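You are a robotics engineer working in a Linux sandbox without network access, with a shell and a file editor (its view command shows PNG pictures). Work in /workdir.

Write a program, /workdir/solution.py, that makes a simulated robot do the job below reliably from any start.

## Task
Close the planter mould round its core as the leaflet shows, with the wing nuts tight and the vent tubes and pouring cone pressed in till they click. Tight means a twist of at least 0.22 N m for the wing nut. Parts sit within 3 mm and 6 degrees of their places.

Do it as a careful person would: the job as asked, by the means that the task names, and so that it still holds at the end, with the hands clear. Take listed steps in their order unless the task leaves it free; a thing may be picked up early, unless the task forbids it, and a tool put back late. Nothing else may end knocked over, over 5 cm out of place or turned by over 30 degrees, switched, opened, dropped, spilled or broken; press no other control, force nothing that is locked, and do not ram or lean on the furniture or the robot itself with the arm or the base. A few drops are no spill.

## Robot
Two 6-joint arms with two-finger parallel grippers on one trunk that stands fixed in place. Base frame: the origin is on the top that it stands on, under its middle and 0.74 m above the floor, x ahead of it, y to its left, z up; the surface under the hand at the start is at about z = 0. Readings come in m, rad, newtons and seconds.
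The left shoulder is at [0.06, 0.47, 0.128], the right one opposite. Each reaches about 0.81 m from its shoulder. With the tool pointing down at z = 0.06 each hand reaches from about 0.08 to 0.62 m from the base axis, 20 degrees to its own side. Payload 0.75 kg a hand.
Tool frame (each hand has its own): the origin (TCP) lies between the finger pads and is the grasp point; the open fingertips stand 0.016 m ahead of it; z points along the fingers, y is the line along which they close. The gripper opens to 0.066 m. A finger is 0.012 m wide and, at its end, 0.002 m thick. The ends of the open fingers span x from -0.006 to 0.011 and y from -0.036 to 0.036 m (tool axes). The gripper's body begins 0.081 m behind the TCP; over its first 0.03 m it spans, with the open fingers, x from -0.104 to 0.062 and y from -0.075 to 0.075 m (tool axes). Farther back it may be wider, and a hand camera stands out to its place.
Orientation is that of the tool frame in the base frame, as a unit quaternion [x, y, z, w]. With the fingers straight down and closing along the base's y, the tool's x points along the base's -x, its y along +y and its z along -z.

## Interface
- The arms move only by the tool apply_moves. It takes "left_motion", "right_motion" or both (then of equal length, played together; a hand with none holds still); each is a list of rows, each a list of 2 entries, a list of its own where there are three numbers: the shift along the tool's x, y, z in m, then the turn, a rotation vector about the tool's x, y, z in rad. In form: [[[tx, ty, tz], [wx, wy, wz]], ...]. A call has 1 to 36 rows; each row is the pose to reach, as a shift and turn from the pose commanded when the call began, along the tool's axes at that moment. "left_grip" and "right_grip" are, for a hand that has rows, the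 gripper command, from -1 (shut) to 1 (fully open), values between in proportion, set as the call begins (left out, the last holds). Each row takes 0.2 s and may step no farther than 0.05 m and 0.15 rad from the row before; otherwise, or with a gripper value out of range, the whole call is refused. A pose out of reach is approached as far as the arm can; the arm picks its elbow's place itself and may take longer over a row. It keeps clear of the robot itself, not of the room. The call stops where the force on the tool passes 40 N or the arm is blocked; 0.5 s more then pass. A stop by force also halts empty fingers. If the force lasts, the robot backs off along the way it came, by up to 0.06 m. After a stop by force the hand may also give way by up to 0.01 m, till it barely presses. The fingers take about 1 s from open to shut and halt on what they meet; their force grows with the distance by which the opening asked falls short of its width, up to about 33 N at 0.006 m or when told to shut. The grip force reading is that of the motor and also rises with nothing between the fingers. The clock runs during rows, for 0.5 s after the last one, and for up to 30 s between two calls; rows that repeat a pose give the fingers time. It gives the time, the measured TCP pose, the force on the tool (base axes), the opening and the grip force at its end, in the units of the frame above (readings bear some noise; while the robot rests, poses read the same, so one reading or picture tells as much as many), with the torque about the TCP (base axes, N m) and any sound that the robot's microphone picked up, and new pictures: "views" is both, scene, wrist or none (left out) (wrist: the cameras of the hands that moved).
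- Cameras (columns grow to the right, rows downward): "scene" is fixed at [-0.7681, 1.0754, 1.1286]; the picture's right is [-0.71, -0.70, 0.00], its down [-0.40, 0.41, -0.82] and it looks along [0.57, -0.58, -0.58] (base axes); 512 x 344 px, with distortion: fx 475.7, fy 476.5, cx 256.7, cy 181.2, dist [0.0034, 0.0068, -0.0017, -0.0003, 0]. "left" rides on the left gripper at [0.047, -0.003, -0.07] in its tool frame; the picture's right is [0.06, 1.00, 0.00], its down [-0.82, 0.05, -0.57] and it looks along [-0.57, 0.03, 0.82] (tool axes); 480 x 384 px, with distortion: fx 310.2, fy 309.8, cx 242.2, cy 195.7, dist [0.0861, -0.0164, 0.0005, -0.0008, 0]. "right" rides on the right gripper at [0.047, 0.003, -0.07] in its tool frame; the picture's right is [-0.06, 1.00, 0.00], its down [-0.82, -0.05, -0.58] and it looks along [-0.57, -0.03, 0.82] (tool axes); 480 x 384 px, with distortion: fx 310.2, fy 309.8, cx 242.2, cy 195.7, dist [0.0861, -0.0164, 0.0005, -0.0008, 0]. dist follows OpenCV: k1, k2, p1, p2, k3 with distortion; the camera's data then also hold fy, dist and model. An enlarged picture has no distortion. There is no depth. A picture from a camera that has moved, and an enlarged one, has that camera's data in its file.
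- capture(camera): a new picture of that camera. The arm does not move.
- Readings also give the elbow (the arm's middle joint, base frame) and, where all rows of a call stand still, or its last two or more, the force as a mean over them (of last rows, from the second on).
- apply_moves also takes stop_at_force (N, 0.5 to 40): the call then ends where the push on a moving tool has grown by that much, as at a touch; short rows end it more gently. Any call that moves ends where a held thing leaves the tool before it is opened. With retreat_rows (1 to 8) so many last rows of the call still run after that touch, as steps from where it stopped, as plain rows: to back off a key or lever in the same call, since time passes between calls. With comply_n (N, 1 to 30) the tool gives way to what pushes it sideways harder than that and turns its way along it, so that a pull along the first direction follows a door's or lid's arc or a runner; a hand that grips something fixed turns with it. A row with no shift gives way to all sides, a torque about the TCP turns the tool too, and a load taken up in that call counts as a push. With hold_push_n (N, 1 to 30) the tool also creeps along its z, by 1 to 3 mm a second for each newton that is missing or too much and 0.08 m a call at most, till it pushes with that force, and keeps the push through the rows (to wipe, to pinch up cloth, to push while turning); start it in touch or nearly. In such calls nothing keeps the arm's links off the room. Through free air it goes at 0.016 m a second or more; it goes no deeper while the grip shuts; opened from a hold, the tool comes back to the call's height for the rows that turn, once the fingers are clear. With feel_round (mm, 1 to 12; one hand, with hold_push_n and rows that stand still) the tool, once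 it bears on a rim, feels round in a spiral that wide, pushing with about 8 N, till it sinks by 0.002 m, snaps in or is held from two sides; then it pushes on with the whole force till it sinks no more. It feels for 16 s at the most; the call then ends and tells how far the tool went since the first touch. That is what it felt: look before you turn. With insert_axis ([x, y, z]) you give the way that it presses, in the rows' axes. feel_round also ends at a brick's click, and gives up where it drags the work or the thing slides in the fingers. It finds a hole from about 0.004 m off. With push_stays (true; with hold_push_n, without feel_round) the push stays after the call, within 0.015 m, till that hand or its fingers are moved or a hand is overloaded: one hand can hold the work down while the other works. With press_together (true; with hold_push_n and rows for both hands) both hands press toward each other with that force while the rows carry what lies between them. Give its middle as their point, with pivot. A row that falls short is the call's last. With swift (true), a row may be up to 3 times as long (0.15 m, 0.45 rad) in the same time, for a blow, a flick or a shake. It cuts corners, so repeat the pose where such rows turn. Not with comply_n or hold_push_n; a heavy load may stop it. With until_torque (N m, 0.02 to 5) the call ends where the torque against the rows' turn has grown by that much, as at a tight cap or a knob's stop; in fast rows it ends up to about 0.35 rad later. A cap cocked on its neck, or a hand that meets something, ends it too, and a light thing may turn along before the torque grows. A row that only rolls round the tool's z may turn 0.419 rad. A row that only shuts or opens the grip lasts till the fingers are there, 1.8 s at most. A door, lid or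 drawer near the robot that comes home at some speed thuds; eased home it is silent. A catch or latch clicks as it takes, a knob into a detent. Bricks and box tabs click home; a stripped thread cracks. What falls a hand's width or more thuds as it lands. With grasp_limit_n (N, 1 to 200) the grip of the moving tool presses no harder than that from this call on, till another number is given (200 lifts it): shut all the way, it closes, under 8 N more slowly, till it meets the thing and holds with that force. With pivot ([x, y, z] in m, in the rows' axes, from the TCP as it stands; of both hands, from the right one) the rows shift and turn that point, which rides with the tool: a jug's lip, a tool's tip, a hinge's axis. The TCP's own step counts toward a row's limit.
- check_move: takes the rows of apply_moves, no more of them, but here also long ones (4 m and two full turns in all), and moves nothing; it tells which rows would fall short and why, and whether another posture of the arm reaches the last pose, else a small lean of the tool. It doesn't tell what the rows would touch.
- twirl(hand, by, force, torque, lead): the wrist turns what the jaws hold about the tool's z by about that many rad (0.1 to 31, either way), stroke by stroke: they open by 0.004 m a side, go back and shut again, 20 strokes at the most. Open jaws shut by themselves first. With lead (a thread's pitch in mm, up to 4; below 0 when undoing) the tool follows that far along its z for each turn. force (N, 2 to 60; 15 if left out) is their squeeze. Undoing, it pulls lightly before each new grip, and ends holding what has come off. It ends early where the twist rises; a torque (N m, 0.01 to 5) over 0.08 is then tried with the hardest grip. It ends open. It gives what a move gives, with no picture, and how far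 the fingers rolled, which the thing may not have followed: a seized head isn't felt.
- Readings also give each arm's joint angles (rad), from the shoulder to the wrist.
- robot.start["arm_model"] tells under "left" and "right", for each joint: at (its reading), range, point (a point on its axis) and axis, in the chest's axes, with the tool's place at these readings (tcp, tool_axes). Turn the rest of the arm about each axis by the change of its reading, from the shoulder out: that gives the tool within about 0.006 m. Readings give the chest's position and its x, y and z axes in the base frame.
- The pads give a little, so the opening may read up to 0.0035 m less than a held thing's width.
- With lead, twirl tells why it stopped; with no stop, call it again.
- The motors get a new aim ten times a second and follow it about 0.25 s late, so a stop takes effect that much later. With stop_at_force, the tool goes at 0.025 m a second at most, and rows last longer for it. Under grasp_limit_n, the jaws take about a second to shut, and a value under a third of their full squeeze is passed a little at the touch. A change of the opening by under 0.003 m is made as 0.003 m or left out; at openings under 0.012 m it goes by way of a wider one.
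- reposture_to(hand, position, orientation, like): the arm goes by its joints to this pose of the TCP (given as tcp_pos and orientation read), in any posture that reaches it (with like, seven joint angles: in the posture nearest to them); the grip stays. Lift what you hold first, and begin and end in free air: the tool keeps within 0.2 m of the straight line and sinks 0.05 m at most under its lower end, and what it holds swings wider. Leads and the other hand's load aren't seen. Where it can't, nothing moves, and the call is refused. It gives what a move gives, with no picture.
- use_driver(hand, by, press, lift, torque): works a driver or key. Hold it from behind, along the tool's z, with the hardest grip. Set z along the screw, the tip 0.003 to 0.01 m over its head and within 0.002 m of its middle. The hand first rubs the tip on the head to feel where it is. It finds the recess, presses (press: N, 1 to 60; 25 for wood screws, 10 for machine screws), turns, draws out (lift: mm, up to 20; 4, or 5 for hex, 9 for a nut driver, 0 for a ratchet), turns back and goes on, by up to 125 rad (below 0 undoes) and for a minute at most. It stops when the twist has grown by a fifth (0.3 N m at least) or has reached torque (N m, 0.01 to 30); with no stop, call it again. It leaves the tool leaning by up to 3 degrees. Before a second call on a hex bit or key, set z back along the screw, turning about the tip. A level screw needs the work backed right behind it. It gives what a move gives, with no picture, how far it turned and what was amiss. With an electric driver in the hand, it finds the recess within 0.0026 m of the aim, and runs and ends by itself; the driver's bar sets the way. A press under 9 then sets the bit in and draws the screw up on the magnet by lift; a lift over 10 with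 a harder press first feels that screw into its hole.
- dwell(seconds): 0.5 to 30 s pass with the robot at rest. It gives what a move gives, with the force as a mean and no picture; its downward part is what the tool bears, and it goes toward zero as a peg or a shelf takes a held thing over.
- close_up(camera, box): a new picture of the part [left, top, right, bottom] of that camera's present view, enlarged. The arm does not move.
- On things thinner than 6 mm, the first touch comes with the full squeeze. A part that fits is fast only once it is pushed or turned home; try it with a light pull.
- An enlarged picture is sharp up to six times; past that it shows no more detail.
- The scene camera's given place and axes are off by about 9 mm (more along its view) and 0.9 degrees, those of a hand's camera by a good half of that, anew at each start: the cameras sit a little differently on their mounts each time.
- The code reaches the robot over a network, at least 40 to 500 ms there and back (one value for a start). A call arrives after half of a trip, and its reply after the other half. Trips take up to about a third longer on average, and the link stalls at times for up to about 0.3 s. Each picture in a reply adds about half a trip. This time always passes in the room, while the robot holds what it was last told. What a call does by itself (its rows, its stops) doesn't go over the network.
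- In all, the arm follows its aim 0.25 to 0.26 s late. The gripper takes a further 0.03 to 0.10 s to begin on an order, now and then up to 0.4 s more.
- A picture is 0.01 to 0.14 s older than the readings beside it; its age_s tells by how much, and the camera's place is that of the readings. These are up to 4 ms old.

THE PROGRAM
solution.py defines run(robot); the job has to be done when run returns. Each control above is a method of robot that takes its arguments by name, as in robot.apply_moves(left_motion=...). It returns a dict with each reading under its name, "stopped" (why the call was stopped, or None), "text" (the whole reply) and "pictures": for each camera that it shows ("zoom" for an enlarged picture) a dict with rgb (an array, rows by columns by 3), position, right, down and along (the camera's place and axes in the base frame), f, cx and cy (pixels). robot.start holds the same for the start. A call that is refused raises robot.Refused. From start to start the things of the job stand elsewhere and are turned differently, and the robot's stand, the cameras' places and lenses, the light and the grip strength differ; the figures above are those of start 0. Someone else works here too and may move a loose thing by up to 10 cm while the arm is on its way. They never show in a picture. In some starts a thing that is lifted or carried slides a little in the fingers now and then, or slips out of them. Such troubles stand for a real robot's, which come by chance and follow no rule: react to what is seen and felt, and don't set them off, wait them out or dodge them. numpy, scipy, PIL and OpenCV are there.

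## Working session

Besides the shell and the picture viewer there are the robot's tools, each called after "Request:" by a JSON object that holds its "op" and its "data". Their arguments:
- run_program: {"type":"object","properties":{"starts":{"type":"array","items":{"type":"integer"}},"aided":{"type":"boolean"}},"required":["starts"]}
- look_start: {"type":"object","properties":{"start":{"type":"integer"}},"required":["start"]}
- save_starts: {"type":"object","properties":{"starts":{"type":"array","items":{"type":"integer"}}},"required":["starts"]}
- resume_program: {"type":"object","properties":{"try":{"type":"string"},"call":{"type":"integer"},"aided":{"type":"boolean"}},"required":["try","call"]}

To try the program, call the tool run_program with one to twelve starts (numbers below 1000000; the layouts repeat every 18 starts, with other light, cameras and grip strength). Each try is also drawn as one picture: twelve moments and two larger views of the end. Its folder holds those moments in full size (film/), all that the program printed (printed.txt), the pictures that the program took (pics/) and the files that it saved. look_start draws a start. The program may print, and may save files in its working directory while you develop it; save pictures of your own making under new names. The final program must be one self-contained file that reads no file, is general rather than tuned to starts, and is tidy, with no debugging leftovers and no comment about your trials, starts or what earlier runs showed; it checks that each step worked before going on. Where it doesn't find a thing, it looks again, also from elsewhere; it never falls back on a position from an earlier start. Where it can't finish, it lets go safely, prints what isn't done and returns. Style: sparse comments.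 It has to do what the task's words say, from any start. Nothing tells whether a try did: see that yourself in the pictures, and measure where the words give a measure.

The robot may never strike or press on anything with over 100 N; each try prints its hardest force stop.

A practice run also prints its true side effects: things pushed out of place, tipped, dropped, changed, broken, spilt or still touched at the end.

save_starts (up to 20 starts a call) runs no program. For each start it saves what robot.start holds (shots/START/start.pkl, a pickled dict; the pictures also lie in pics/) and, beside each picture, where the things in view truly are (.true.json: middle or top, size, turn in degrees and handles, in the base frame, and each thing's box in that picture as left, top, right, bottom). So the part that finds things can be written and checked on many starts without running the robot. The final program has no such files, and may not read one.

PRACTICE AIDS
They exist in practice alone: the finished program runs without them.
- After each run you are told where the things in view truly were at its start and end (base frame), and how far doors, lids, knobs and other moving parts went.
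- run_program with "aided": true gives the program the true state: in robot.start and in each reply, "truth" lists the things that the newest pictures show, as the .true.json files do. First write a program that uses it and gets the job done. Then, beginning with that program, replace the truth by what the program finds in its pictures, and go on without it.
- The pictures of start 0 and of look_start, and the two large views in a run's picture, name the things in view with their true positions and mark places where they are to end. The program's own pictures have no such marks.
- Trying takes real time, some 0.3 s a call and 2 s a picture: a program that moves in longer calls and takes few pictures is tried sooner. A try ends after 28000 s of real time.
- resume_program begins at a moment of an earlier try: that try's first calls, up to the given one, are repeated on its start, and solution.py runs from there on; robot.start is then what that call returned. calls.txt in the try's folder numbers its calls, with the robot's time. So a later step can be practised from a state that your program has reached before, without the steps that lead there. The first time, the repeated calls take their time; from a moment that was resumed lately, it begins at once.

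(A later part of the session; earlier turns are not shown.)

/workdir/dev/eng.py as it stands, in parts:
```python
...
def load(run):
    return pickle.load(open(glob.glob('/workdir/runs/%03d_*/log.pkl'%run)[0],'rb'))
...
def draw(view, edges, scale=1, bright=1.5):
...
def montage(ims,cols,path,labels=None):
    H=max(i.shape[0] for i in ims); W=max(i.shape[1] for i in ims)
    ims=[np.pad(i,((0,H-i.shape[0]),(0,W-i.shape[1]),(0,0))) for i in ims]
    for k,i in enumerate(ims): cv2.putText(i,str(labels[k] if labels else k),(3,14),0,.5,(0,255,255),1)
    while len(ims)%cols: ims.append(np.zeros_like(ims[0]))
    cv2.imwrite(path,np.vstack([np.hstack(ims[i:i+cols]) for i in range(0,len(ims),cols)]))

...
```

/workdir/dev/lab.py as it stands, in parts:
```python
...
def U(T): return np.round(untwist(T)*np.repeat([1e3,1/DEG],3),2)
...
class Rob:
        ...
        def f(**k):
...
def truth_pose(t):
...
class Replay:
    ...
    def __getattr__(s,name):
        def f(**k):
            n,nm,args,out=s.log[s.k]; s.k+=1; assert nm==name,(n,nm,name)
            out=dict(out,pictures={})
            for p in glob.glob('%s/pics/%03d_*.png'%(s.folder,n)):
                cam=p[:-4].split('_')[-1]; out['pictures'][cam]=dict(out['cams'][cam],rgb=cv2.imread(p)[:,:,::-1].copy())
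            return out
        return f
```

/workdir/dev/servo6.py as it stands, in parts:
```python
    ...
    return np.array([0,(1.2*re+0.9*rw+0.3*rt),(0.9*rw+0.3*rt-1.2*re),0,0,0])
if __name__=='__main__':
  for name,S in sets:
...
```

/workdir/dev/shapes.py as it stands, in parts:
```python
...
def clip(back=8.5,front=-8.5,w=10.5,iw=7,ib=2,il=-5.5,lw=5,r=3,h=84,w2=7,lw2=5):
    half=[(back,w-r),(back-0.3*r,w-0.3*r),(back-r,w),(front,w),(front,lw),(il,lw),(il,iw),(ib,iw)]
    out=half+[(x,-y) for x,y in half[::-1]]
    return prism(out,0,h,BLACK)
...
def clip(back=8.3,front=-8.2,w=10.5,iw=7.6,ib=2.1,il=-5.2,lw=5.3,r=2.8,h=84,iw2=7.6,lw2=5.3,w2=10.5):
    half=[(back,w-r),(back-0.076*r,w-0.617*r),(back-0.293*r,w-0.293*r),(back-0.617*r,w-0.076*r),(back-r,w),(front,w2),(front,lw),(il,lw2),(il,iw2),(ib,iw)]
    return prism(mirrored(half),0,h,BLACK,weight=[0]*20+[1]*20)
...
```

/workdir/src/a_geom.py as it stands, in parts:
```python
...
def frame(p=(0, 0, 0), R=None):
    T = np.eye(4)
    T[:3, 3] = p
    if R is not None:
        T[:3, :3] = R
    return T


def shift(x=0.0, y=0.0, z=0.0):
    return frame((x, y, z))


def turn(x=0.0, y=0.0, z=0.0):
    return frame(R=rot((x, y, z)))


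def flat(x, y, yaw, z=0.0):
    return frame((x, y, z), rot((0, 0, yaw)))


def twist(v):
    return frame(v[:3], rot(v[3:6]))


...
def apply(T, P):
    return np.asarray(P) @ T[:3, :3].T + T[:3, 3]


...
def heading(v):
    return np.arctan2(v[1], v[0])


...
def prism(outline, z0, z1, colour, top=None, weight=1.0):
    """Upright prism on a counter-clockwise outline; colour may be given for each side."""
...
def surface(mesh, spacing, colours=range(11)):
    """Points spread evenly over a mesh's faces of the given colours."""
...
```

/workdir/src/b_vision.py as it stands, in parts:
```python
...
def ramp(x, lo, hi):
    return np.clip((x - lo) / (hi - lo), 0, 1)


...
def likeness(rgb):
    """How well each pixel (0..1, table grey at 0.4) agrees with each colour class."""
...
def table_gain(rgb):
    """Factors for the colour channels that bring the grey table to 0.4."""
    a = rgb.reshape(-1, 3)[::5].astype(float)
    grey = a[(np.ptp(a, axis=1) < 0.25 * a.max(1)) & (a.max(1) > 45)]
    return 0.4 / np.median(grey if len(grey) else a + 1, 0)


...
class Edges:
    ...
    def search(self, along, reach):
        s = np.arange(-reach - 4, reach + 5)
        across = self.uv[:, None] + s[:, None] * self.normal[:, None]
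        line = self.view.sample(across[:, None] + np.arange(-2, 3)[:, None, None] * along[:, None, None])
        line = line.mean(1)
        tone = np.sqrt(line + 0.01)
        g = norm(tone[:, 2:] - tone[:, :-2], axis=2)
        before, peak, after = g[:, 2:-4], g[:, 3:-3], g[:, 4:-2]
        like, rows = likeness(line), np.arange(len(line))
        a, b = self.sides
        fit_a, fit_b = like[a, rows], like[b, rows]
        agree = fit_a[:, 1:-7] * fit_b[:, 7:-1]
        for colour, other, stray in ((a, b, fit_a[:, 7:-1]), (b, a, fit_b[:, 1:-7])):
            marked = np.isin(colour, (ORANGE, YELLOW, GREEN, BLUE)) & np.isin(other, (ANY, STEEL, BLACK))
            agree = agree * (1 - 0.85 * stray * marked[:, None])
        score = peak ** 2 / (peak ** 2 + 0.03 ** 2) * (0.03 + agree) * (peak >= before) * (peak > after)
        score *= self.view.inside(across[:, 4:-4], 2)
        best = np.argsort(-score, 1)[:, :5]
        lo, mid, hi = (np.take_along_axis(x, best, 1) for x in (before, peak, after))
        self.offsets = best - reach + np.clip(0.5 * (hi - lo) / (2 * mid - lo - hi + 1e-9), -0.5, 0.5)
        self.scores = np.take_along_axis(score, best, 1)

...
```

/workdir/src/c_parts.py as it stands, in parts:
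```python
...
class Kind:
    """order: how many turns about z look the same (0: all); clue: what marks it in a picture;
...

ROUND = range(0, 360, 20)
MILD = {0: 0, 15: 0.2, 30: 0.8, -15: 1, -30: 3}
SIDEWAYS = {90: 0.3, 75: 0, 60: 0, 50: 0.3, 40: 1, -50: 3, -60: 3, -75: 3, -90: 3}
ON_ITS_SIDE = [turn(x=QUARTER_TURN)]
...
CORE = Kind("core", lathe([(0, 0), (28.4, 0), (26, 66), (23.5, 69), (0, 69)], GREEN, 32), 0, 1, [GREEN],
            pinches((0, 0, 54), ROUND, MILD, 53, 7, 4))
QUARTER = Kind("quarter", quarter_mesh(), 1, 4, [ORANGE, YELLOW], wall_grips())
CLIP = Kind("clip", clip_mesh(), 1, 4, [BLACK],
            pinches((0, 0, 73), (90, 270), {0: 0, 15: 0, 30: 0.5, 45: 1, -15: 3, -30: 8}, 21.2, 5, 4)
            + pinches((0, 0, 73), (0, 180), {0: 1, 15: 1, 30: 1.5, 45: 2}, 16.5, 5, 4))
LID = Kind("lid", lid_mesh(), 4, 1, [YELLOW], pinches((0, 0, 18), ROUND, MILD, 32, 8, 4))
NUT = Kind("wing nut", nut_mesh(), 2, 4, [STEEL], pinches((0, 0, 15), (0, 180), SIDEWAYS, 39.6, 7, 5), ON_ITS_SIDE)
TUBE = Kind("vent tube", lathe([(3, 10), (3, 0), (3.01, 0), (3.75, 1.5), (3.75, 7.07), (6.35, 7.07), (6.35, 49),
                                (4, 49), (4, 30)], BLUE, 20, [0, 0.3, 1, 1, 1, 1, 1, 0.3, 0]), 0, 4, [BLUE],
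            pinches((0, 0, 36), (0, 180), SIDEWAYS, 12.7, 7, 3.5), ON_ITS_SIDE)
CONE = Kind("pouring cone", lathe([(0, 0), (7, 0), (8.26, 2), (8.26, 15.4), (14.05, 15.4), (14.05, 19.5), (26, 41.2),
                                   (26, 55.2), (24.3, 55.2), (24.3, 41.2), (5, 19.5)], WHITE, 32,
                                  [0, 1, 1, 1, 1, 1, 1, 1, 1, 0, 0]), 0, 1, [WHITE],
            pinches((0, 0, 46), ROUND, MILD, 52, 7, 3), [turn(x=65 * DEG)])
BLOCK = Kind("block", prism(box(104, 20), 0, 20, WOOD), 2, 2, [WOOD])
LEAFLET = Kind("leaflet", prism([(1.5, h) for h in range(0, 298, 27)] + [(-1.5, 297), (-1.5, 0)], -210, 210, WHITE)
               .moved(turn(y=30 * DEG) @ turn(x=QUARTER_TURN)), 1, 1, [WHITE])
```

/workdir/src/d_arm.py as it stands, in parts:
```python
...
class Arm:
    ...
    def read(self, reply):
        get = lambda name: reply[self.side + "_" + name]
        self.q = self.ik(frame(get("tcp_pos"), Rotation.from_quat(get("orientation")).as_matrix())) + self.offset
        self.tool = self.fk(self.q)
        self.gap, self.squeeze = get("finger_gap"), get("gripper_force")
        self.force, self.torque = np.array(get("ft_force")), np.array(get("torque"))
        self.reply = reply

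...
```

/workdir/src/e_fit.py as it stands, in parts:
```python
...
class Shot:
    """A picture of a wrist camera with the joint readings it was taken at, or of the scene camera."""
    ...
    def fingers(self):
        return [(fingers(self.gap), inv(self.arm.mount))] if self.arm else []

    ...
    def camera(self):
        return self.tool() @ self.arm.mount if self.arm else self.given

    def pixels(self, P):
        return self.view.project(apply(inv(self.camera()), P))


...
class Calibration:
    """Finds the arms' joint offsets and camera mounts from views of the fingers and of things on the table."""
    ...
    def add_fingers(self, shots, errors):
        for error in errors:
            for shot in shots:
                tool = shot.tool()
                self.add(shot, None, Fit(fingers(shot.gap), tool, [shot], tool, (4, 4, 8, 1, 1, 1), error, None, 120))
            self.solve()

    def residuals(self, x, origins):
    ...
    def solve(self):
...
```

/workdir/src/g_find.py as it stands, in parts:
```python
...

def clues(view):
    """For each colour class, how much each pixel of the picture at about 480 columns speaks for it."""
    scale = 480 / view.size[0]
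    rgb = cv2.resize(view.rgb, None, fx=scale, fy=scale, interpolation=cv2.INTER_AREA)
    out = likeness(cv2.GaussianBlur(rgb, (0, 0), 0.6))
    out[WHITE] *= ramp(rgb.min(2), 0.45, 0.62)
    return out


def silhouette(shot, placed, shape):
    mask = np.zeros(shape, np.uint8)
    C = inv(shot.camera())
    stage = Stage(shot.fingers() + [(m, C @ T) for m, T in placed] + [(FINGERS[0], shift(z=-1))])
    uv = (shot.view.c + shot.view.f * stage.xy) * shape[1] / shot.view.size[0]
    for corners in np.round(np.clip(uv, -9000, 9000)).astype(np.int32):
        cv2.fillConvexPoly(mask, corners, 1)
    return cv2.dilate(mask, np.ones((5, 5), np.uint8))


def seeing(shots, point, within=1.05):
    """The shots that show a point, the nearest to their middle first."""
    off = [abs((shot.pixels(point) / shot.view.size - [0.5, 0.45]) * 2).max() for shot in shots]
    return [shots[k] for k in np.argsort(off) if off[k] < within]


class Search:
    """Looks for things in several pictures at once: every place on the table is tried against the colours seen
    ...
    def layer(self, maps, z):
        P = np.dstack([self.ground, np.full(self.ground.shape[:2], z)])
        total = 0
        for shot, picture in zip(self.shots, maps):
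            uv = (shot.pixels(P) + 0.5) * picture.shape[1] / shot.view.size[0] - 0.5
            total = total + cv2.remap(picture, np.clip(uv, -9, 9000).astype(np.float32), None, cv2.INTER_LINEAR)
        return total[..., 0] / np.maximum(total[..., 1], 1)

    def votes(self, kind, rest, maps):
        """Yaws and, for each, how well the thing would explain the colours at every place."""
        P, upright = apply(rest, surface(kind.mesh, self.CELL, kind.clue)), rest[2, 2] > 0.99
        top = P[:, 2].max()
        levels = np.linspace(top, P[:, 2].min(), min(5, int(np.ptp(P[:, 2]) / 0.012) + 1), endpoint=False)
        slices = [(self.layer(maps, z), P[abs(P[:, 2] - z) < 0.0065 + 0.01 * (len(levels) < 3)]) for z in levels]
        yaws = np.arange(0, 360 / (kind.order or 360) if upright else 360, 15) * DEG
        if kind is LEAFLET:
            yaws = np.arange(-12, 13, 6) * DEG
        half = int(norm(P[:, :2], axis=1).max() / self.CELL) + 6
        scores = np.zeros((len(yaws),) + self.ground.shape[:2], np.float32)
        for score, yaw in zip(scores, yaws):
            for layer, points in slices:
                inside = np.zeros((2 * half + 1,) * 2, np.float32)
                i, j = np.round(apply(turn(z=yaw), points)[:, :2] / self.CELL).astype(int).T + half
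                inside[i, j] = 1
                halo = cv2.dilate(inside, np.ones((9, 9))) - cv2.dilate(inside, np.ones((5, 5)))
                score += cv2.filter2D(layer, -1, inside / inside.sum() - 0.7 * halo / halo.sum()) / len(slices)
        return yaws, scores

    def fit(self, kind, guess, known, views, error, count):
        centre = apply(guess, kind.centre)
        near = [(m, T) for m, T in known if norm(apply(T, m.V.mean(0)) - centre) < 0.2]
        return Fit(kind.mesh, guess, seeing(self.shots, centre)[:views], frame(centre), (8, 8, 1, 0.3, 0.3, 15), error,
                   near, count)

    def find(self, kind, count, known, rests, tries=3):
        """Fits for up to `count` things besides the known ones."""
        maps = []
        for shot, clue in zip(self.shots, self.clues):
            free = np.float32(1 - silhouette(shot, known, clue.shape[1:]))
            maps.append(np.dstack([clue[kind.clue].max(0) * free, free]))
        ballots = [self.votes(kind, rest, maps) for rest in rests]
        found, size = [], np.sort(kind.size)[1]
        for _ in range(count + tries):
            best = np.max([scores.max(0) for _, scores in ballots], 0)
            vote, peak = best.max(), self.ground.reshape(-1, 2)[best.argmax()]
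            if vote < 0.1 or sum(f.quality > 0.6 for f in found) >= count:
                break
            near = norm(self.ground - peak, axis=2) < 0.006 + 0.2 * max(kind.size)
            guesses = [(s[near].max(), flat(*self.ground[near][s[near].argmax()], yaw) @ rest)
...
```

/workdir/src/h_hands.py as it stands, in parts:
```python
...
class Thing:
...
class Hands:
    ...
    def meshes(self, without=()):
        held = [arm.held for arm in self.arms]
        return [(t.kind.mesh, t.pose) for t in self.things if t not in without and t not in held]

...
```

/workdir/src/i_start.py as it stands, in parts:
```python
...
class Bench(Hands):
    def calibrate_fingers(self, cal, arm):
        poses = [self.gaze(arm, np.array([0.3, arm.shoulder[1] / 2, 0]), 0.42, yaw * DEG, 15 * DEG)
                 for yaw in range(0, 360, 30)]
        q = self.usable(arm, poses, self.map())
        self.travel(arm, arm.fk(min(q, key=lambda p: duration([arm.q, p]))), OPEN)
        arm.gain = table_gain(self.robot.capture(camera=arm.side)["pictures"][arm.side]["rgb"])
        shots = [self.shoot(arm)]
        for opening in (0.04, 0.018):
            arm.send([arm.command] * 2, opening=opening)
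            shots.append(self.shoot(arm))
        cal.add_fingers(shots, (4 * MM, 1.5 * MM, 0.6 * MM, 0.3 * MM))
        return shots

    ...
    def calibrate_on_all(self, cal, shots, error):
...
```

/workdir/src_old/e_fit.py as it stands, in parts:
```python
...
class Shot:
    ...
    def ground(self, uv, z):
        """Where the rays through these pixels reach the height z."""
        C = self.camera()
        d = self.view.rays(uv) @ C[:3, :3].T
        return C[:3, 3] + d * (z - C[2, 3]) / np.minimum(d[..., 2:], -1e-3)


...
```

```bash
cd /workdir/dev; cat > t_fing.py <<'E'
from lab import *
os.chdir('/workdir/tmp'); os.system('rm -f d_*.png o.txt')
job,(shots,close,cal,leaf),tr=pickle.load(open('/workdir/runs/%s/data.pkl'%sys.argv[1],'rb'))
hands=[s for s,t in cal.sightings if t is None]; ims=[]
cal=Calibration(job.arms); cal.residuals(cal.x,{}) if 0 else None
for a in job.arms: a.mount=a.nominal; a.offset=np.zeros(6)
for error in (4*MM,1.5*MM,.6*MM,.3*MM):
    for s in hands:
        tool=s.tool(); f=Fit(fingers(s.gap),tool,[s],tool,(4,4,8,1,1,1),error,None,120); cal.add(s,None,f)
        print(s.arm.side,s.gap,'%.2f'%f.quality,U(inv(tool)@f.pose))
        if error in(4*MM,.3*MM): ims.append(draw(s.view,f.edges,1,2))
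    cal.solve(); print(cal.misfit,[U(inv(a.nominal)@a.mount) for a in job.arms])
montage(ims,6,'m.png')
E
timeout 100 python3 t_fing.py 038_start9; python3 -c "
import cv2; a=cv2.imread('/workdir/tmp/m.png'); cv2.imwrite('/workdir/tmp/m.png',cv2.resize(a,None,fx=.66,fy=.66,interpolation=cv2.INTER_AREA))"
```

```text
right 0.0661 0.82 [  3.07   0.09 -15.13  -0.23  -0.12  -0.19]
right 0.0399 0.79 [  3.17   1.04 -14.02  -0.12  -0.25   0.51]
right 0.0178 0.87 [-1.94  0.1   0.06 -0.28 -0.19 -0.07]
left 0.0661 0.77 [ 8.62 -0.89 -4.44 -0.14 -0.01 -1.97]
left 0.0399 0.64 [  8.1   -0.18 -13.6    0.18  -0.05  -0.74]
left 0.0178 0.63 [ 10.17  -0.06 -16.56   0.18  -0.08   0.1 ]
[ 2.5919  1.4976  8.7996 11.0553  6.2578  5.4698] [array([ 0.48,  0.83, 12.5 , -0.17, -0.57,  0.77]), array([-0.23, -5.05, 13.3 ,  0.34, -0.07, -0.17])]
right 0.0661 0.83 [ 0.07 -0.52 -1.76 -0.26  0.31 -0.38]
right 0.0399 0.84 [ 1.67 -0.43 -4.38 -0.26  0.08 -0.48]
right 0.0178 0.84 [ 0.64  1.04  0.12 -0.03  0.06  1.29]
left 0.0661 0.78 [ 0.56 -0.7   5.04 -0.26 -0.11 -1.2 ]
left 0.0399 0.64 [ 0.35 -0.11 -1.42 -0.06 -0.02 -0.47]
left 0.0178 0.61 [ 2.11  0.06 -3.44 -0.06 -0.17 -0.04]
[2.9476 3.8419 3.9171 7.4625 4.7259 3.6996] [array([ 0.63,  2.04, 11.39, -0.18, -0.65,  1.03]), array([ 0.02, -5.67, 15.54,  0.27, -0.25, -0.18])]
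right 0.0661 0.84 [-0.78 -0.57  0.43  0.01  0.18 -0.31]
right 0.0399 0.84 [ 0.85 -0.47 -2.31 -0.11  0.03 -0.45]
right 0.0178 0.83 [-0.21  1.01  2.31  0.03  0.1   1.29]
left 0.0661 0.69 [-0.23  0.02  0.77 -0.21 -0.02  0.21]
left 0.0399 0.63 [ 0.34  0.11 -1.08 -0.08  0.27  0.13]
left 0.0178 0.60 [ 1.78  0.09 -5.44 -0.18 -0.34  0.01]
[2.9649 3.9097 4.0615 1.9933 1.3657 3.7623] [array([ 0.1 ,  1.88, 11.59, -0.22, -0.36,  0.67]), array([ 0.03, -5.7 , 15.52,  0.24, -0.23, -0.14])]
right 0.0661 0.78 [-0.39  0.14 -0.66  0.51 -0.26  0.18]
right 0.0399 0.83 [ 0.81 -0.34 -2.18 -0.36  0.   -0.37]
right 0.0178 0.79 [-0.01  0.95  1.67  0.04  0.19  1.07]
left 0.0661 0.71 [-0.26 -0.03  1.04 -0.05 -0.03  0.06]
left 0.0399 0.64 [ 0.32  0.04 -0.79  0.04  0.14  0.1 ]
left 0.0178 0.62 [ 1.65  0.03 -4.9  -0.14 -0.19  0.1 ]
[2.2126 2.6511 3.3328 1.9491 1.2872 3.6059] [array([-0.2 ,  1.89, 11.55, -0.25, -0.19,  0.49]), array([-0.28, -5.86, 16.36,  0.29, -0.11, -0.17])]
```

View /workdir/tmp/m.png

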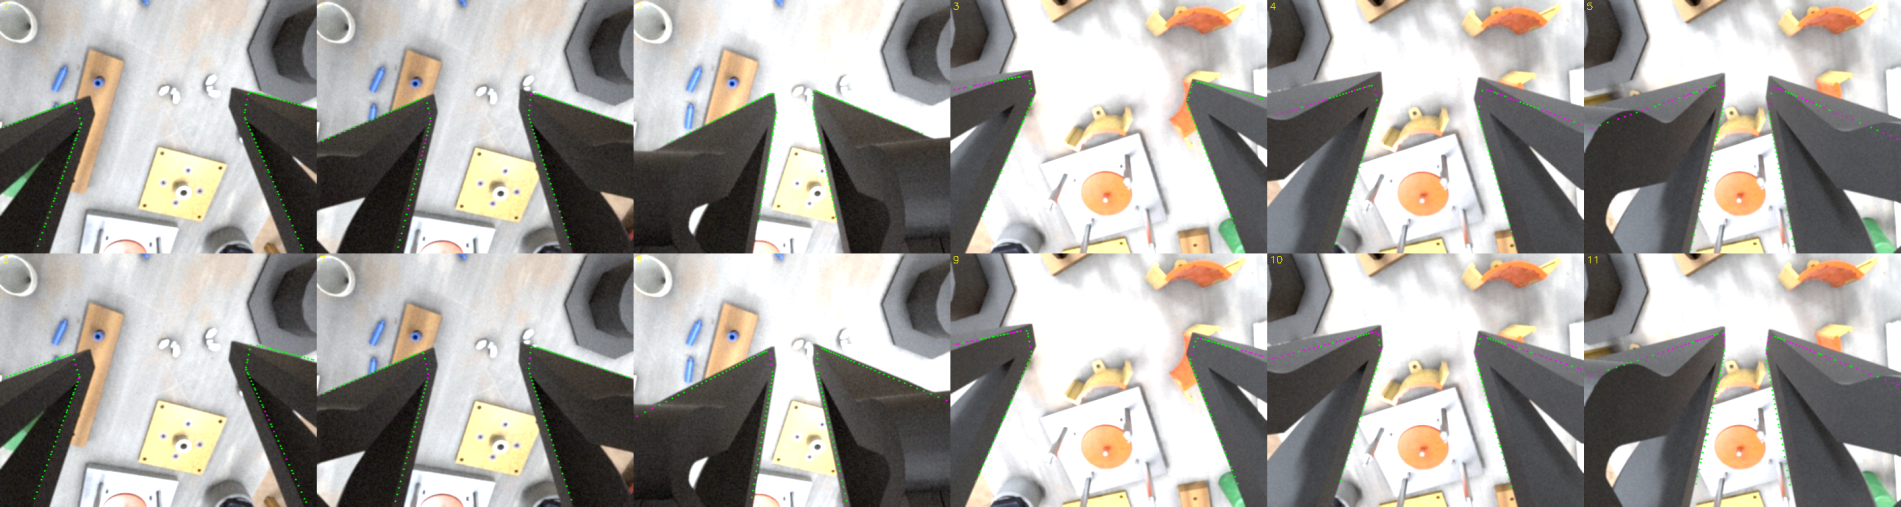

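```bash
cd /workdir/dev; python3 - <<'E'
p='../src/b_vision.py'; s=open(p).read()
s=s.replace('''            marked = np.isin(colour, (ORANGE, YELLOW, GREEN, BLUE)) & np.isin(other, (ANY, STEEL, BLACK))
''','''            marked = np.isin(colour, (ORANGE, YELLOW, GREEN, BLUE)) & np.isin(other, (ANY, STEEL, BLACK))
            marked |= (colour == BLACK) & (other == ANY)
''')
open(p,'w').write(s)
E
cat > t_fing2.py <<'E'
from lab import *
class R: pass
ims=[]
for d in sorted(glob.glob('/workdir/runs/03[78]_*')):
    s0=int(d.split('start')[1]); r=R(); r.start=pickle.load(open('/workdir/shots/%d/start.pkl'%s0,'rb')); job=Bench(r); cal=Calibration(job.arms)
    log=pickle.load(open(d+'/log.pkl','rb')); gap={}; hands=[]
    for n,nm,k,o in log:
        for a in job.arms: a.gap=o.get(a.side+'_finger_gap',a.gap)
        if nm=='close_up' and len(hands)<6:
            p=d+'/pics/%03d_zoom'%n; pic=dict(json.load(open(p+'.json')),rgb=cv2.imread(p+'.png')[:,:,::-1].copy())
            a=job.arms[k['camera']=='right']
            if '038' in d and a.gap>.06: a.gain=table_gain(pic['rgb'])
            hands.append(Shot(a,pic))
    t=time.time(); cal.add_fingers(hands,(4*MM,1.5*MM,.6*MM,.3*MM))
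    fits=[Fit(fingers(s.gap),s.tool(),[s],s.tool(),(.01,)*6,.3*MM,None,120) for s in hands]
    print(d[-11:],np.round(cal.misfit,1),np.round([f.quality for f in fits],2),[U(inv(a.nominal)@a.mount)[:3] for a in job.arms],'%.1f'%(time.time()-t))
E
timeout 300 python3 t_fing2.py
```

```text
Traceback (most recent call last):
  File "/workdir/dev/t_fing2.py", line 10, in <module>
    p=d+'/pics/%03d_zoom'%n; pic=dict(json.load(open(p+'.json')),rgb=cv2.imread(p+'.png')[:,:,::-1].copy())
                                                ~~~~^^^^^^^^^^^
FileNotFoundError: [Errno 2] No such file or directory: '/workdir/runs/037_start0/pics/004_zoom.json'
```

```bash
cd /workdir/dev; ls ../runs/037_start0/pics | head -12; head -12 ../runs/037_start0/calls.txt | cut -c1-100; python3 -c "
from lab import *
print([(n,nm) for n,nm,k,o in pickle.load(open('../runs/037_start0/log.pkl','rb'))][:12])"; ls ../runs/037_start0/pics | tail -4;  tail -2 ../runs/037_start0/calls.txt | cut -c1-100
```

```text
000_left.json
000_left.png
000_right.json
000_right.png
000_scene.json
000_scene.png
005_zoom.json
005_zoom.png
007_zoom.json
007_zoom.png
009_zoom.json
009_zoom.png
1 1.5 s reposture_to
2 4.4 s apply_moves
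3 5.7 s apply_moves
4 6.1 s close_up
5 8.0 s apply_moves
6 8.3 s close_up
7 10.3 s apply_moves
8 10.7 s close_up
9 12.2 s reposture_to
10 16.0 s apply_moves
11 17.4 s apply_moves
12 17.8 s close_up
[(1, 'reposture_to'), (2, 'apply_moves'), (3, 'apply_moves'), (4, 'close_up'), (5, 'apply_moves'), (6, 'close_up'), (7, 'apply_moves'), (8, 'close_up'), (9, 'reposture_to'), (10, 'apply_moves'), (11, 'apply_moves'), (12, 'close_up')]
081_zoom.json
081_zoom.png
083_zoom.json
083_zoom.png
64 142.5 s apply_moves
65 143.0 s close_up
```

```bash
cd /workdir/dev; python3 - <<'E'
s=open('t_fing2.py').read()
s=s.replace("p=d+'/pics/%03d_zoom'%n;","p=sorted(glob.glob(d+'/pics/*zoom.png'))[len(hands)][:-4];")
open('t_fing2.py','w').write(s)
s=open('lab.py').read()
s=s.replace("""            for p in glob.glob('%s/pics/%03d_*.png'%(s.folder,n)):
                cam=p[:-4].split('_')[-1]; out['pictures'][cam]=dict(out['cams'][cam],rgb=cv2.imread(p)[:,:,::-1].copy())
""","""            for cam in out['cams']: out['pictures'][cam]=dict(out['cams'][cam],rgb=cv2.imread(s.files.pop(0))[:,:,::-1].copy())
""").replace("s.k=0\n","s.k=0\n        s.files=sorted((f for f in glob.glob(folder+'/pics/*.png') if '/000_' not in f),key=lambda f:int(os.path.basename(f).split('_')[0]))\n")
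open('lab.py','w').write(s)
E
timeout 300 python3 t_fing2.py
```

```text
/037_start0 [0.6 0.4 0.4 0.3 0.4 0.3] [0.82 0.85 0.8  0.81 0.86 0.85] [array([-2.3 , -3.44, -8.21]), array([ 4.53,  1.06, -0.2 ])] 0.5
/037_start1 [0.2 0.3 0.5 0.2 0.3 0.3] [0.84 0.82 0.82 0.85 0.86 0.83] [array([  4.32,   2.3 , -10.37]), array([ 3.73,  0.09, -5.02])] 0.5
037_start12 [0.4 0.2 0.5 0.4 0.3 0.3] [0.83 0.84 0.8  0.77 0.84 0.82] [array([ 2.78, -3.82,  5.36]), array([ 1.53, -7.74, 20.18])] 0.5
037_start13 [0.6 0.4 0.2 0.3 0.4 0.3] [0.84 0.85 0.83 0.82 0.86 0.85] [array([-1.85, -0.14, 14.81]), array([0.45, 0.42, 0.3 ])] 0.5
/037_start3 [0.6 0.4 0.6 0.3 0.4 0.3] [0.81 0.82 0.82 0.86 0.85 0.85] [array([-1.03, -1.24,  3.67]), array([-2.45, -1.93, -0.09])] 0.5
/037_start4 [0.5 0.4 0.4 0.3 0.4 0.2] [0.83 0.84 0.83 0.78 0.84 0.82] [array([-4.35,  2.67,  1.5 ]), array([ 0.63, -2.44, 11.29])] 0.5
/037_start7 [0.3 0.3 0.3 0.3 0.4 0.4] [0.83 0.83 0.83 0.83 0.84 0.83] [array([1.24, 2.17, 4.08]), array([-0.4 , -4.25,  6.07])] 0.5
/037_start9 [0.7 0.5 1.2 0.8 0.5 1.2] [0.8  0.81 0.79 0.85 0.84 0.83] [array([-1.07,  6.19,  7.45]), array([ 0.18, -0.57, -4.37])] 0.4
038_start12 [0.3 0.3 0.3 0.3 0.1 0.4] [0.81 0.82 0.85 0.84 0.83 0.82] [array([ 2.9 , -3.78,  5.44]), array([ 1.55, -7.8 , 20.38])] 0.4
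/038_start9 [0.9 0.6 1.6 0.7 0.5 1.3] [0.82 0.84 0.86 0.77 0.81 0.8 ] [array([-0.87,  6.26,  7.52]), array([ 0.17, -0.66, -4.11])] 0.4
```

```bash
cd /workdir/dev; python3 - <<'E'
s=open('t_fing2.py').read()
i=s.index("    t=time.time(); cal.add")
s=s[:i]+'''    E=(8*MM,3*MM,1*MM,.4*MM); cal.add_fingers(hands,E); ref=cal.x.copy(); out=[]; rng=np.random.default_rng(1)
    for k in range(6):
        x=ref.copy()
        for j,a in enumerate(job.arms):
            x[12*j+6:12*j+9]+=rng.choice([-1,1],3)*[.009,.009,.02]; a.mount=a.nominal@twist(x[12*j+6:12*j+12])
        cal.x=x; cal.add_fingers(hands,E); out+=[norm((cal.x-ref)[6:9]),norm((cal.x-ref)[18:21])]
    print(d[-11:],np.round(np.array(out)*1e3,1))
'''
open('t_fing3.py','w').write(s)
E
sed -i 's/(4, 4, 8, 1, 1, 1), error, None/(6, 6, 12, 1, 1, 1), error, None/' ../src/e_fit.py; timeout 300 python3 t_fing3.py
```

```text
/037_start0 [0. 0. 0. 0. 0. 0. 0. 0. 0. 0. 0. 0.]
/037_start1 [0. 0. 0. 0. 0. 0. 0. 0. 0. 0. 0. 0.]
037_start12 [ 0.  20.1  0.   0.   0.   0.   0.   0.   0.  20.3  0.   0. ]
037_start13 [0. 0. 0. 0. 0. 0. 0. 0. 0. 0. 0. 0.]
/037_start3 [0. 0. 0. 0. 0. 0. 0. 0. 0. 0. 0. 0.]
/037_start4 [ 0.  11.4  0.   0.   0.   0.   0.   0.   0.  12.6  0.   0. ]
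/037_start7 [0. 0. 0. 0. 0. 0. 0. 0. 0. 0. 0. 0.]
/037_start9 [0. 0. 0. 0. 0. 0. 0. 0. 0. 0. 0. 0.]
038_start12 [0. 0. 0. 0. 0. 0. 0. 0. 0. 0. 0. 0.]
/038_start9 [ 0.   0.   0.   0.   0.   0.   0.   0.  19.1  0.   0.   0. ]
```

```bash
cd /workdir/dev; sed -i 's/cal.add_fingers(shots, (4 \* MM, 1.5 \* MM, 0.6 \* MM, 0.3 \* MM))/cal.add_fingers(shots, (8 * MM, 3 * MM, 1 * MM, 0.4 * MM))/' ../src/i_start.py; cat >> lab.py <<'E'
def all_truths(lists):
    out={}
    for L in lists:
        for t in L: out[t['name'],round(t['centre'][0],2),round(t['centre'][1],2)]=t
    return list(out.values())
E
python3 - <<'E'
from lab import *
for d in sorted(glob.glob('/workdir/runs/037_*')):
    log=pickle.load(open(d+'/data.pkl','rb'))[3]
    T=all_truths(log); print(d[-8:],len(T))
    for t in T:
        if 'block' in t['name'] or 'cone' in t['name'] or ('tube' in t['name'] and t['tilt']!=90) or ('nut' in t['name'] and t['tilt']!=90): print('  ',t['name'],t['centre'],t['size'],t['yaw'],t['tilt'],t['foot_top_z'])
E
```

```text
7_start0 18
7_start1 17
_start12 16
_start13 16
7_start3 17
7_start4 17
7_start7 16
7_start9 16
```

```bash
cd /workdir/dev; cat > t_blk.py <<'E'
from lab import *
ims=[]
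for s,z,lo,hi,side in ((12,.022,(.3,-.45),(.55,-.1),'right'),(12,.018,(.2,.33),(.45,.56),'left')):
    job,(shots,close,cal,leaf),tr=pickle.load(open('/workdir/runs/038_start%d/data.pkl'%s,'rb'))
    G=np.mgrid[lo[0]:hi[0]:.001,lo[1]:hi[1]:.001].transpose(1,2,0); P=np.dstack([G,np.full(G.shape[:2],z)])
    for sh in seeing([x for x in shots if x.arm.side==side],P.mean((0,1)),.9)[:2]:
        im=cv2.remap(sh.view.rgb,sh.pixels(P).astype(np.float32),None,cv2.INTER_CUBIC); ims.append(cv2.resize((np.clip(im*1.5,0,1)*255).astype(np.uint8)[:,:,::-1],None,fx=2,fy=2,interpolation=cv2.INTER_CUBIC))
montage(ims,2,'/workdir/tmp/m.png')
E
timeout 100 python3 t_blk.py
```

```text
(no output)
```

View /workdir/tmp/m.png

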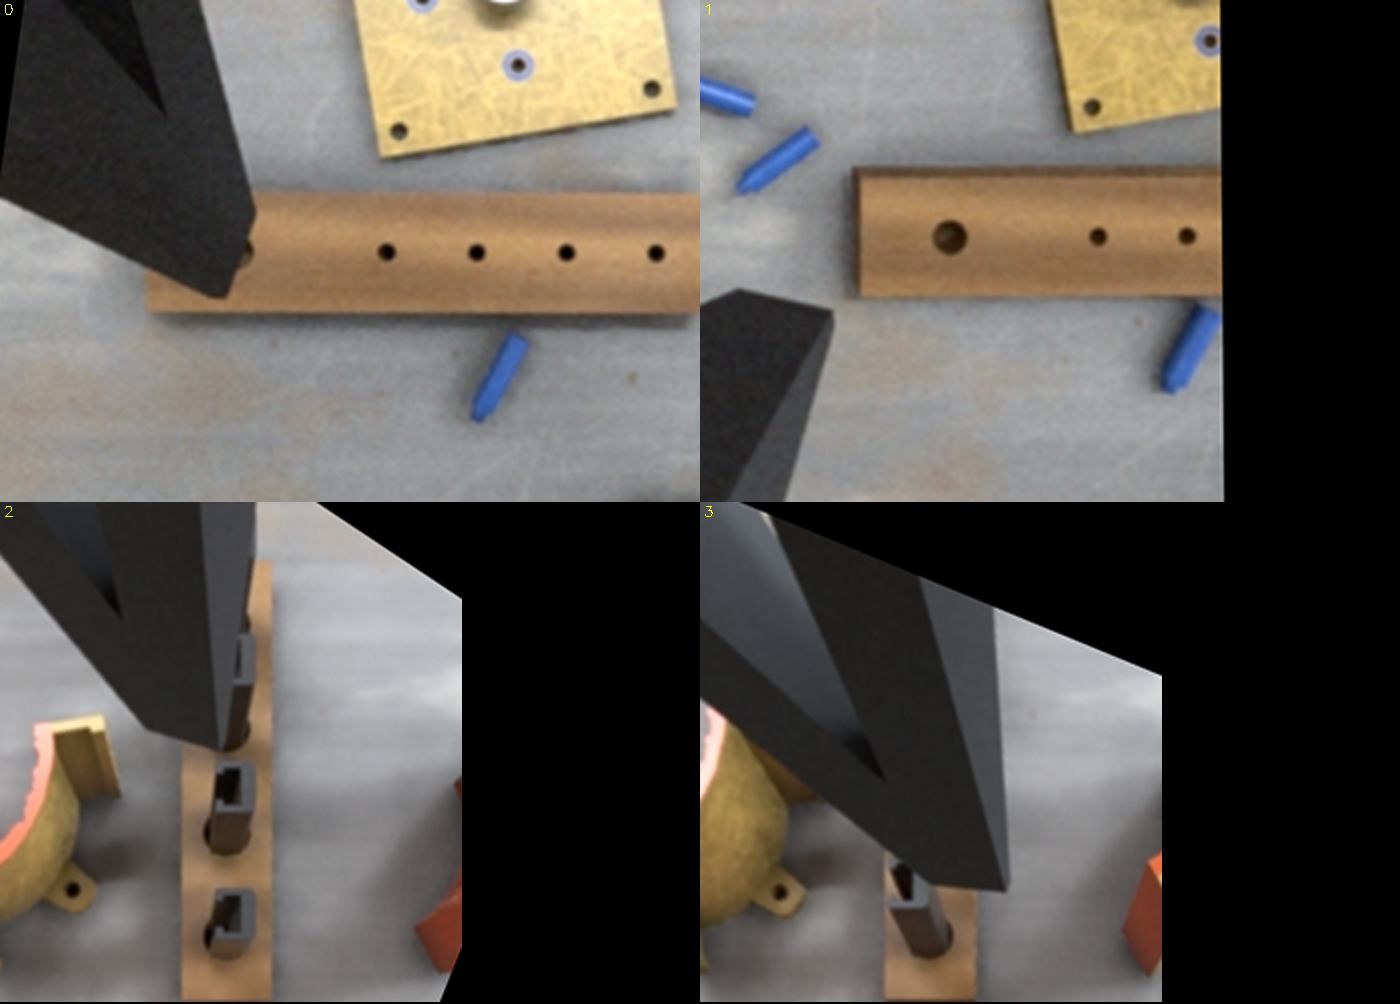

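```bash
cd /workdir; python3 - <<'E'
p='src/c_parts.py'; s=open(p).read()
s=s.replace('''BLOCK = Kind("block", prism(box(104, 20), 0, 20, WOOD), 2, 2, [WOOD])
''','''VENT_BLOCK = Kind("vent block", prism(box(142, 30), 0, 22, WOOD), 2, 1, [WOOD])
CLIP_BLOCK = Kind("clip block", prism(box(110, 22.5), 0, 18, WOOD), 2, 1, [WOOD])
''')
s=s.replace('''LEAFLET = Kind(''','''CLIP.rests.append(shift(z=0.005))
LEAFLET = Kind(''')
s=s.replace('''[0, 1, 1, 1, 1, 1, 1, 1, 1, 0, 0]), 0, 1, [WHITE],''','''[0, 1, 1, 1, 1, 1, 1, 1, 1, 0, 0]), 0, 1, [STEEL],''')
open(p,'w').write(s)
p='src/g_find.py'; s=open(p).read()
i=s.index('def clues'); j=s.index('def silhouette')
s=s[:i]+'''def clues(view):
    """For each colour class, how much each pixel speaks for it; grey things show by their contrast."""
    out = likeness(view.rgb)
    out[WHITE] *= ramp(view.rgb.min(2), 0.45, 0.62)
    tone = np.sqrt(view.rgb.mean(2))
    contrast = cv2.morphologyEx(tone, cv2.MORPH_GRADIENT, np.ones((5, 5)))
    out[STEEL] = ramp(contrast, 0.04, 0.14) * (1 - cv2.dilate(out[[ORANGE, GREEN, BLUE]].max(0), np.ones((7, 7))))
    return out


'''+s[j:]
i=s.index('    def votes')
s=s[:i]+'''    def votes(self, kind, rest, maps):
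        """Yaws and, for each, how well the thing would explain the colours at every place."""
        P = apply(rest, surface(kind.mesh, self.CELL, kind.clue if STEEL not in kind.clue else range(11)))
        levels = np.linspace(P[:, 2].max(), P[:, 2].min(), min(5, int(np.ptp(P[:, 2]) / 0.012) + 1), endpoint=False)
        if np.ptp(P[:, 2]) < 0.025:
            slices = [(self.layer(maps, np.percentile(P[:, 2], 75)), P)]
        else:
            slices = [(self.layer(maps, z), P[abs(P[:, 2] - z) < 0.0065]) for z in levels]
        yaws = np.arange(0, 360 / (kind.order or 360) if abs(rest[2, 2]) > 0.99 else 360, 15) * DEG
        if kind is LEAFLET:
            yaws = np.arange(-12, 13, 6) * DEG
        half = int(norm(P[:, :2], axis=1).max() / self.CELL) + 6
        scores = np.zeros((len(yaws),) + self.ground.shape[:2], np.float32)
        for score, yaw in zip(scores, yaws):
            for layer, points in slices:
                inside = np.zeros((2 * half + 1,) * 2, np.float32)
                i, j = np.round(apply(turn(z=yaw), points)[:, :2] / self.CELL).astype(int).T + half
                inside[i, j] = 1
                halo = cv2.dilate(inside, np.ones((9, 9))) - cv2.dilate(inside, np.ones((5, 5)))
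                score += cv2.filter2D(layer, -1, inside / inside.sum() - 0.7 * halo / halo.sum()) / len(slices)
        return yaws, scores

    def best_views(self, kind, pose, free):
        """The shots that show most of a thing, the best first."""
        P, worth = apply(pose, kind.points[::len(kind.points) // 40 + 1]), []
        for shot, mask in zip(self.shots, free):
            uv = shot.pixels(P)
            u, v = uv[shot.view.inside(uv, 3)].astype(int).T
            worth.append((mask[v, u].sum() / len(P)) ** 2 * shot.view.f / norm(P[0] - shot.camera()[:3, 3]))
        return [self.shots[k] for k in np.argsort(worth)[::-1] if worth[k] > 0.4 * max(worth)]

    @staticmethod
    def fit(kind, guess, shot, known, error, count):
        centre = apply(guess, kind.centre)
        near = [(m, T) for m, T in known if norm(apply(T, m.V.mean(0)) - centre) < 0.2]
        return Fit(kind.mesh, guess, [shot], frame(centre), (8, 8, 1, 0.3, 0.3, 15), error, near, count)

    def check(self, kind, guesses, views, known):
        """The guess that fits best, each picture for itself since they agree only to some millimetres."""
        error, options = 0.002 + 0.03 * max(kind.size), []
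        rough = sorted((self.fit(kind, g, views[0], known, error, 50) for g in guesses), key=lambda f: -f.quality)
        for first in rough:
            if len(options) < 3 and all(kind.differ(first.pose, o.pose) > 0.003 for o in options):
                fits = [self.fit(kind, first.pose, shot, known, error, 120) for shot in views[:3]]
                best = max(fits, key=lambda f: f.quality * f.seen ** 0.3)
                best.quality = (2 * best.quality + np.mean([f.quality for f in fits])) / 3
                options.append(best)
        return max(options, key=lambda f: f.quality)

    def find(self, kind, count, known, rests, tries=3):
        """Fits for up to `count` things besides the known ones."""
        free = [np.float32(1 - silhouette(shot, known)) for shot in self.shots]
        maps = [np.dstack([clue[kind.clue].max(0) * mask, mask]) for clue, mask in zip(self.clues, free)]
        ballots = [self.votes(kind, rest, maps) for rest in rests]
        found, size = [], np.sort(kind.size)[1]
        for _ in range(count + tries):
            best = np.max([scores.max(0) for _, scores in ballots], 0)
            vote, peak = best.max(), self.ground.reshape(-1, 2)[best.argmax()]
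            if vote < 0.1 or sum(f.quality > 0.7 for f in found) >= count:
                break
            near = norm(self.ground - peak, axis=2) < 0.006 + 0.2 * max(kind.size)
            guesses = [(s[near].max(), flat(*self.ground[near][s[near].argmax()], yaw) @ rest)
                       for rest, (yaws, scores) in zip(rests, ballots) for yaw, s in zip(yaws, scores)]
            guesses = [g for v, g in sorted(guesses, key=lambda o: -o[0])[:24] if v > 0.8 * vote - 0.05]
            views = self.best_views(kind, guesses[0], free)
            if views:
                fit = self.check(kind, guesses, views, known + [(kind.mesh, f.pose) for f in found if f.quality > 0.6])
                fit.vote = vote
                found.append(fit)
            for _, scores in ballots:
                scores[:, norm(self.ground - peak, axis=2) < 0.004 + 0.5 * size] = 0
        return sorted(found, key=lambda f: -f.quality)
'''
s=s.replace('''def silhouette(shot, placed, shape):
    mask = np.zeros(shape, np.uint8)''','''def silhouette(shot, placed):
    mask = np.zeros(shot.view.size[::-1], np.uint8)''').replace("uv = (shot.view.c + shot.view.f * stage.xy) * shape[1] / shot.view.size[0]","uv = shot.view.c + shot.view.f * stage.xy")
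s=s.replace('''            uv = (shot.pixels(P) + 0.5) * picture.shape[1] / shot.view.size[0] - 0.5
            total = total + cv2.remap(picture, np.clip(uv, -9, 9000).astype(np.float32), None, cv2.INTER_LINEAR)''','''            uv = np.clip(shot.pixels(P), -9, 9000).astype(np.float32)
            total = total + cv2.remap(picture, uv, None, cv2.INTER_LINEAR)''')
open(p,'w').write(s)
p='src/c_parts.py'; s=open(p).read()
s=s.replace('''

ROUND = range''','''
    def differ(self, a, b):
        """How far the thing's points lie apart at two poses, at most."""
        D, P = inv(a) @ b, self.points[::10]
        step = 2 * np.pi / (self.order or 1000)
        D = D @ turn(z=-step * np.round(heading(D[:, 0]) / step))
        return norm(apply(D, P) - P, axis=1).max()


ROUND = range''')
open(p,'w').write(s)
E
cat > dev/t_find.py <<'E'
from lab import *
import lab
os.chdir('/workdir/tmp'); os.system('rm -f d_*.png o.txt')
lab.snap=lambda *a:None
def top(job,shots):
    G=np.mgrid[.72:-.08:-.001,.66:-.66:-.001].transpose(1,2,0); P=np.dstack([G,np.full(G.shape[:2],.01)]); best=np.full(G.shape[:2],9.); im=np.zeros(G.shape[:2]+(3,),np.float32)
    for sh in shots:
        uv=sh.pixels(P).astype(np.float32); free=cv2.remap(np.float32(1-silhouette(sh,[])),uv,None,cv2.INTER_NEAREST)
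        d=np.where(free>0,norm(P[...,:2]-sh.camera()[:2,3],axis=2),9); m=d<best; best[m]=d[m]; im[m]=cv2.remap(sh.view.rgb,uv,None,cv2.INTER_LINEAR)[m]
    im=(np.clip(im*1.4,0,1)*255).astype(np.uint8)[:,:,::-1].copy()
    for t in job.things:
        for p in t.points()[t.points()[:,2]<.02][::2]: cv2.circle(im,(int((.66-p[1])*1e3),int((.72-p[0])*1e3)),1,(0,255,0),-1)
    return im
def report(job,T,kind,fits):
    out=[]
    for f in fits:
        c=apply(f.pose,kind.centre); cand=[truth_pose(t) for t in T if truth_pose(t) and truth_pose(t)[0] is kind]
        d=min([(norm(apply(p,kind.centre)-c),kind.differ(p,f.pose)) for k,p in cand]+[(9,9)])
        out.append('v%.2f q%.2f %s'%(f.vote,f.quality,'e%.0f/%.0f'%(d[0]*1e3,d[1]*1e3) if d[0]<.03 else '(%.2f,%.2f)'%tuple(c[:2])))
    print('  ',kind.name,'|'.join(out))
if __name__=='__main__':
  for d in sys.argv[1:]:
    job,(shots,close,cal,leaf),tr=pickle.load(open('/workdir/runs/%s/data.pkl'%d,'rb')); T=all_truths(tr); print(d)
    S=Search(shots); job.fixtures=[(LEAFLET.mesh,leaf)]
    for kind in (LID,QUARTER,CORE,None,VENT_BLOCK,CLIP_BLOCK,CLIP,TUBE,CONE,NUT):
        t=time.time()
        if kind is None:
            for e in (8*MM,4*MM): job.calibrate_on_all(cal,shots+close,e)
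            print(np.round(cal.misfit,1),'%.1fs'%(time.time()-t)); print([ (t.kind.name[:3],np.round(min([(apply(t.pose,t.kind.centre)[:2]-x['centre'][:2]) for x in T],key=norm)*1e3).tolist()) for t in job.things]); continue
        fits=S.find(kind,kind.count,job.meshes()+STAND+job.fixtures,kind.rests,6); report(job,T,kind,fits); print('     %.1fs'%(time.time()-t))
        job.things+=[Thing(kind,f.pose) for f in fits[:kind.count] if f.quality>.5]
    cv2.imwrite('m.png',top(job,shots))
E
cd dev; timeout 500 python3 t_find.py 038_start12
```

```text
038_start12
   lid v0.82 q0.66 e9/9|v0.35 q0.34 (0.36,-0.18)|v0.29 q0.28 (0.27,-0.13)|v0.31 q0.24 (0.22,-0.24)|v0.30 q0.24 (0.32,-0.28)|v0.16 q0.23 (0.38,-0.26)|v0.14 q0.14 (0.36,0.39)
     1.8s
   quarter v0.54 q0.80 e9/9|v0.78 q0.79 e9/10|v0.68 q0.73 e8/9|v0.68 q0.67 e9/9|v0.35 q0.50 (0.30,0.58)|v0.35 q0.32 (0.42,0.42)|v0.39 q0.28 (0.44,0.36)|v0.40 q0.27 (0.43,0.27)|v0.44 q0.25 (0.45,0.17)|v0.35 q0.22 (0.46,0.55)
     2.3s
   core v0.54 q0.78 e9/9
     0.4s
[1.4 1.1 1.1 1.  0.8 0.6 1.2 2.5 4.9 2.4 2.4 2.5 2.2 1.2 3.4 3.2 0.9 2.7 5.1 2.9 1.  1.5 2.3 1.8 1.8 1.2 1.8 0.9 2.3 1.  2.4 2.5 0.3 0.8 3.2 0.2 3.7] 2.4s
[('pla', [7.0, -3.0]), ('lid', [5.0, -4.0]), ('qua', [8.0, -2.0]), ('qua', [9.0, -4.0]), ('qua', [6.0, -3.0]), ('qua', [9.0, -1.0]), ('cor', [6.0, -5.0])]
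   vent block v0.82 q0.79 (0.42,-0.24)
     0.3s
   clip block v0.71 q0.82 (0.34,0.44)
     0.3s
   clip v0.66 q0.55 (0.55,0.10)|v0.71 q0.55 (0.55,0.11)|v0.65 q0.52 (0.55,0.12)|v0.59 q0.51 (0.39,0.41)|v0.67 q0.43 (0.51,0.40)|v0.68 q0.40 (0.52,0.46)|v0.58 q0.40 (0.52,0.44)|v0.60 q0.37 (0.38,0.54)|v0.60 q0.37 (0.49,0.22)|v0.58 q0.33 (-0.05,0.41)
     3.5s
   vent tube v0.74 q0.77 (0.38,-0.41)|v0.80 q0.75 (0.21,-0.37)|v0.79 q0.74 e7/56|v0.74 q0.73 (0.21,-0.37)
     0.9s
   pouring cone v0.42 q0.79 (0.06,-0.29)|v0.52 q0.56 (0.10,-0.05)|v0.48 q0.54 (0.08,-0.15)|v0.44 q0.33 (0.03,-0.03)
     1.9s
   wing nut v0.91 q0.84 (0.09,-0.06)|v0.83 q0.81 e6/6|v0.87 q0.80 e6/6|v0.69 q0.72 (0.10,-0.06)|v0.69 q0.69 (0.56,-0.07)
     0.9s
```

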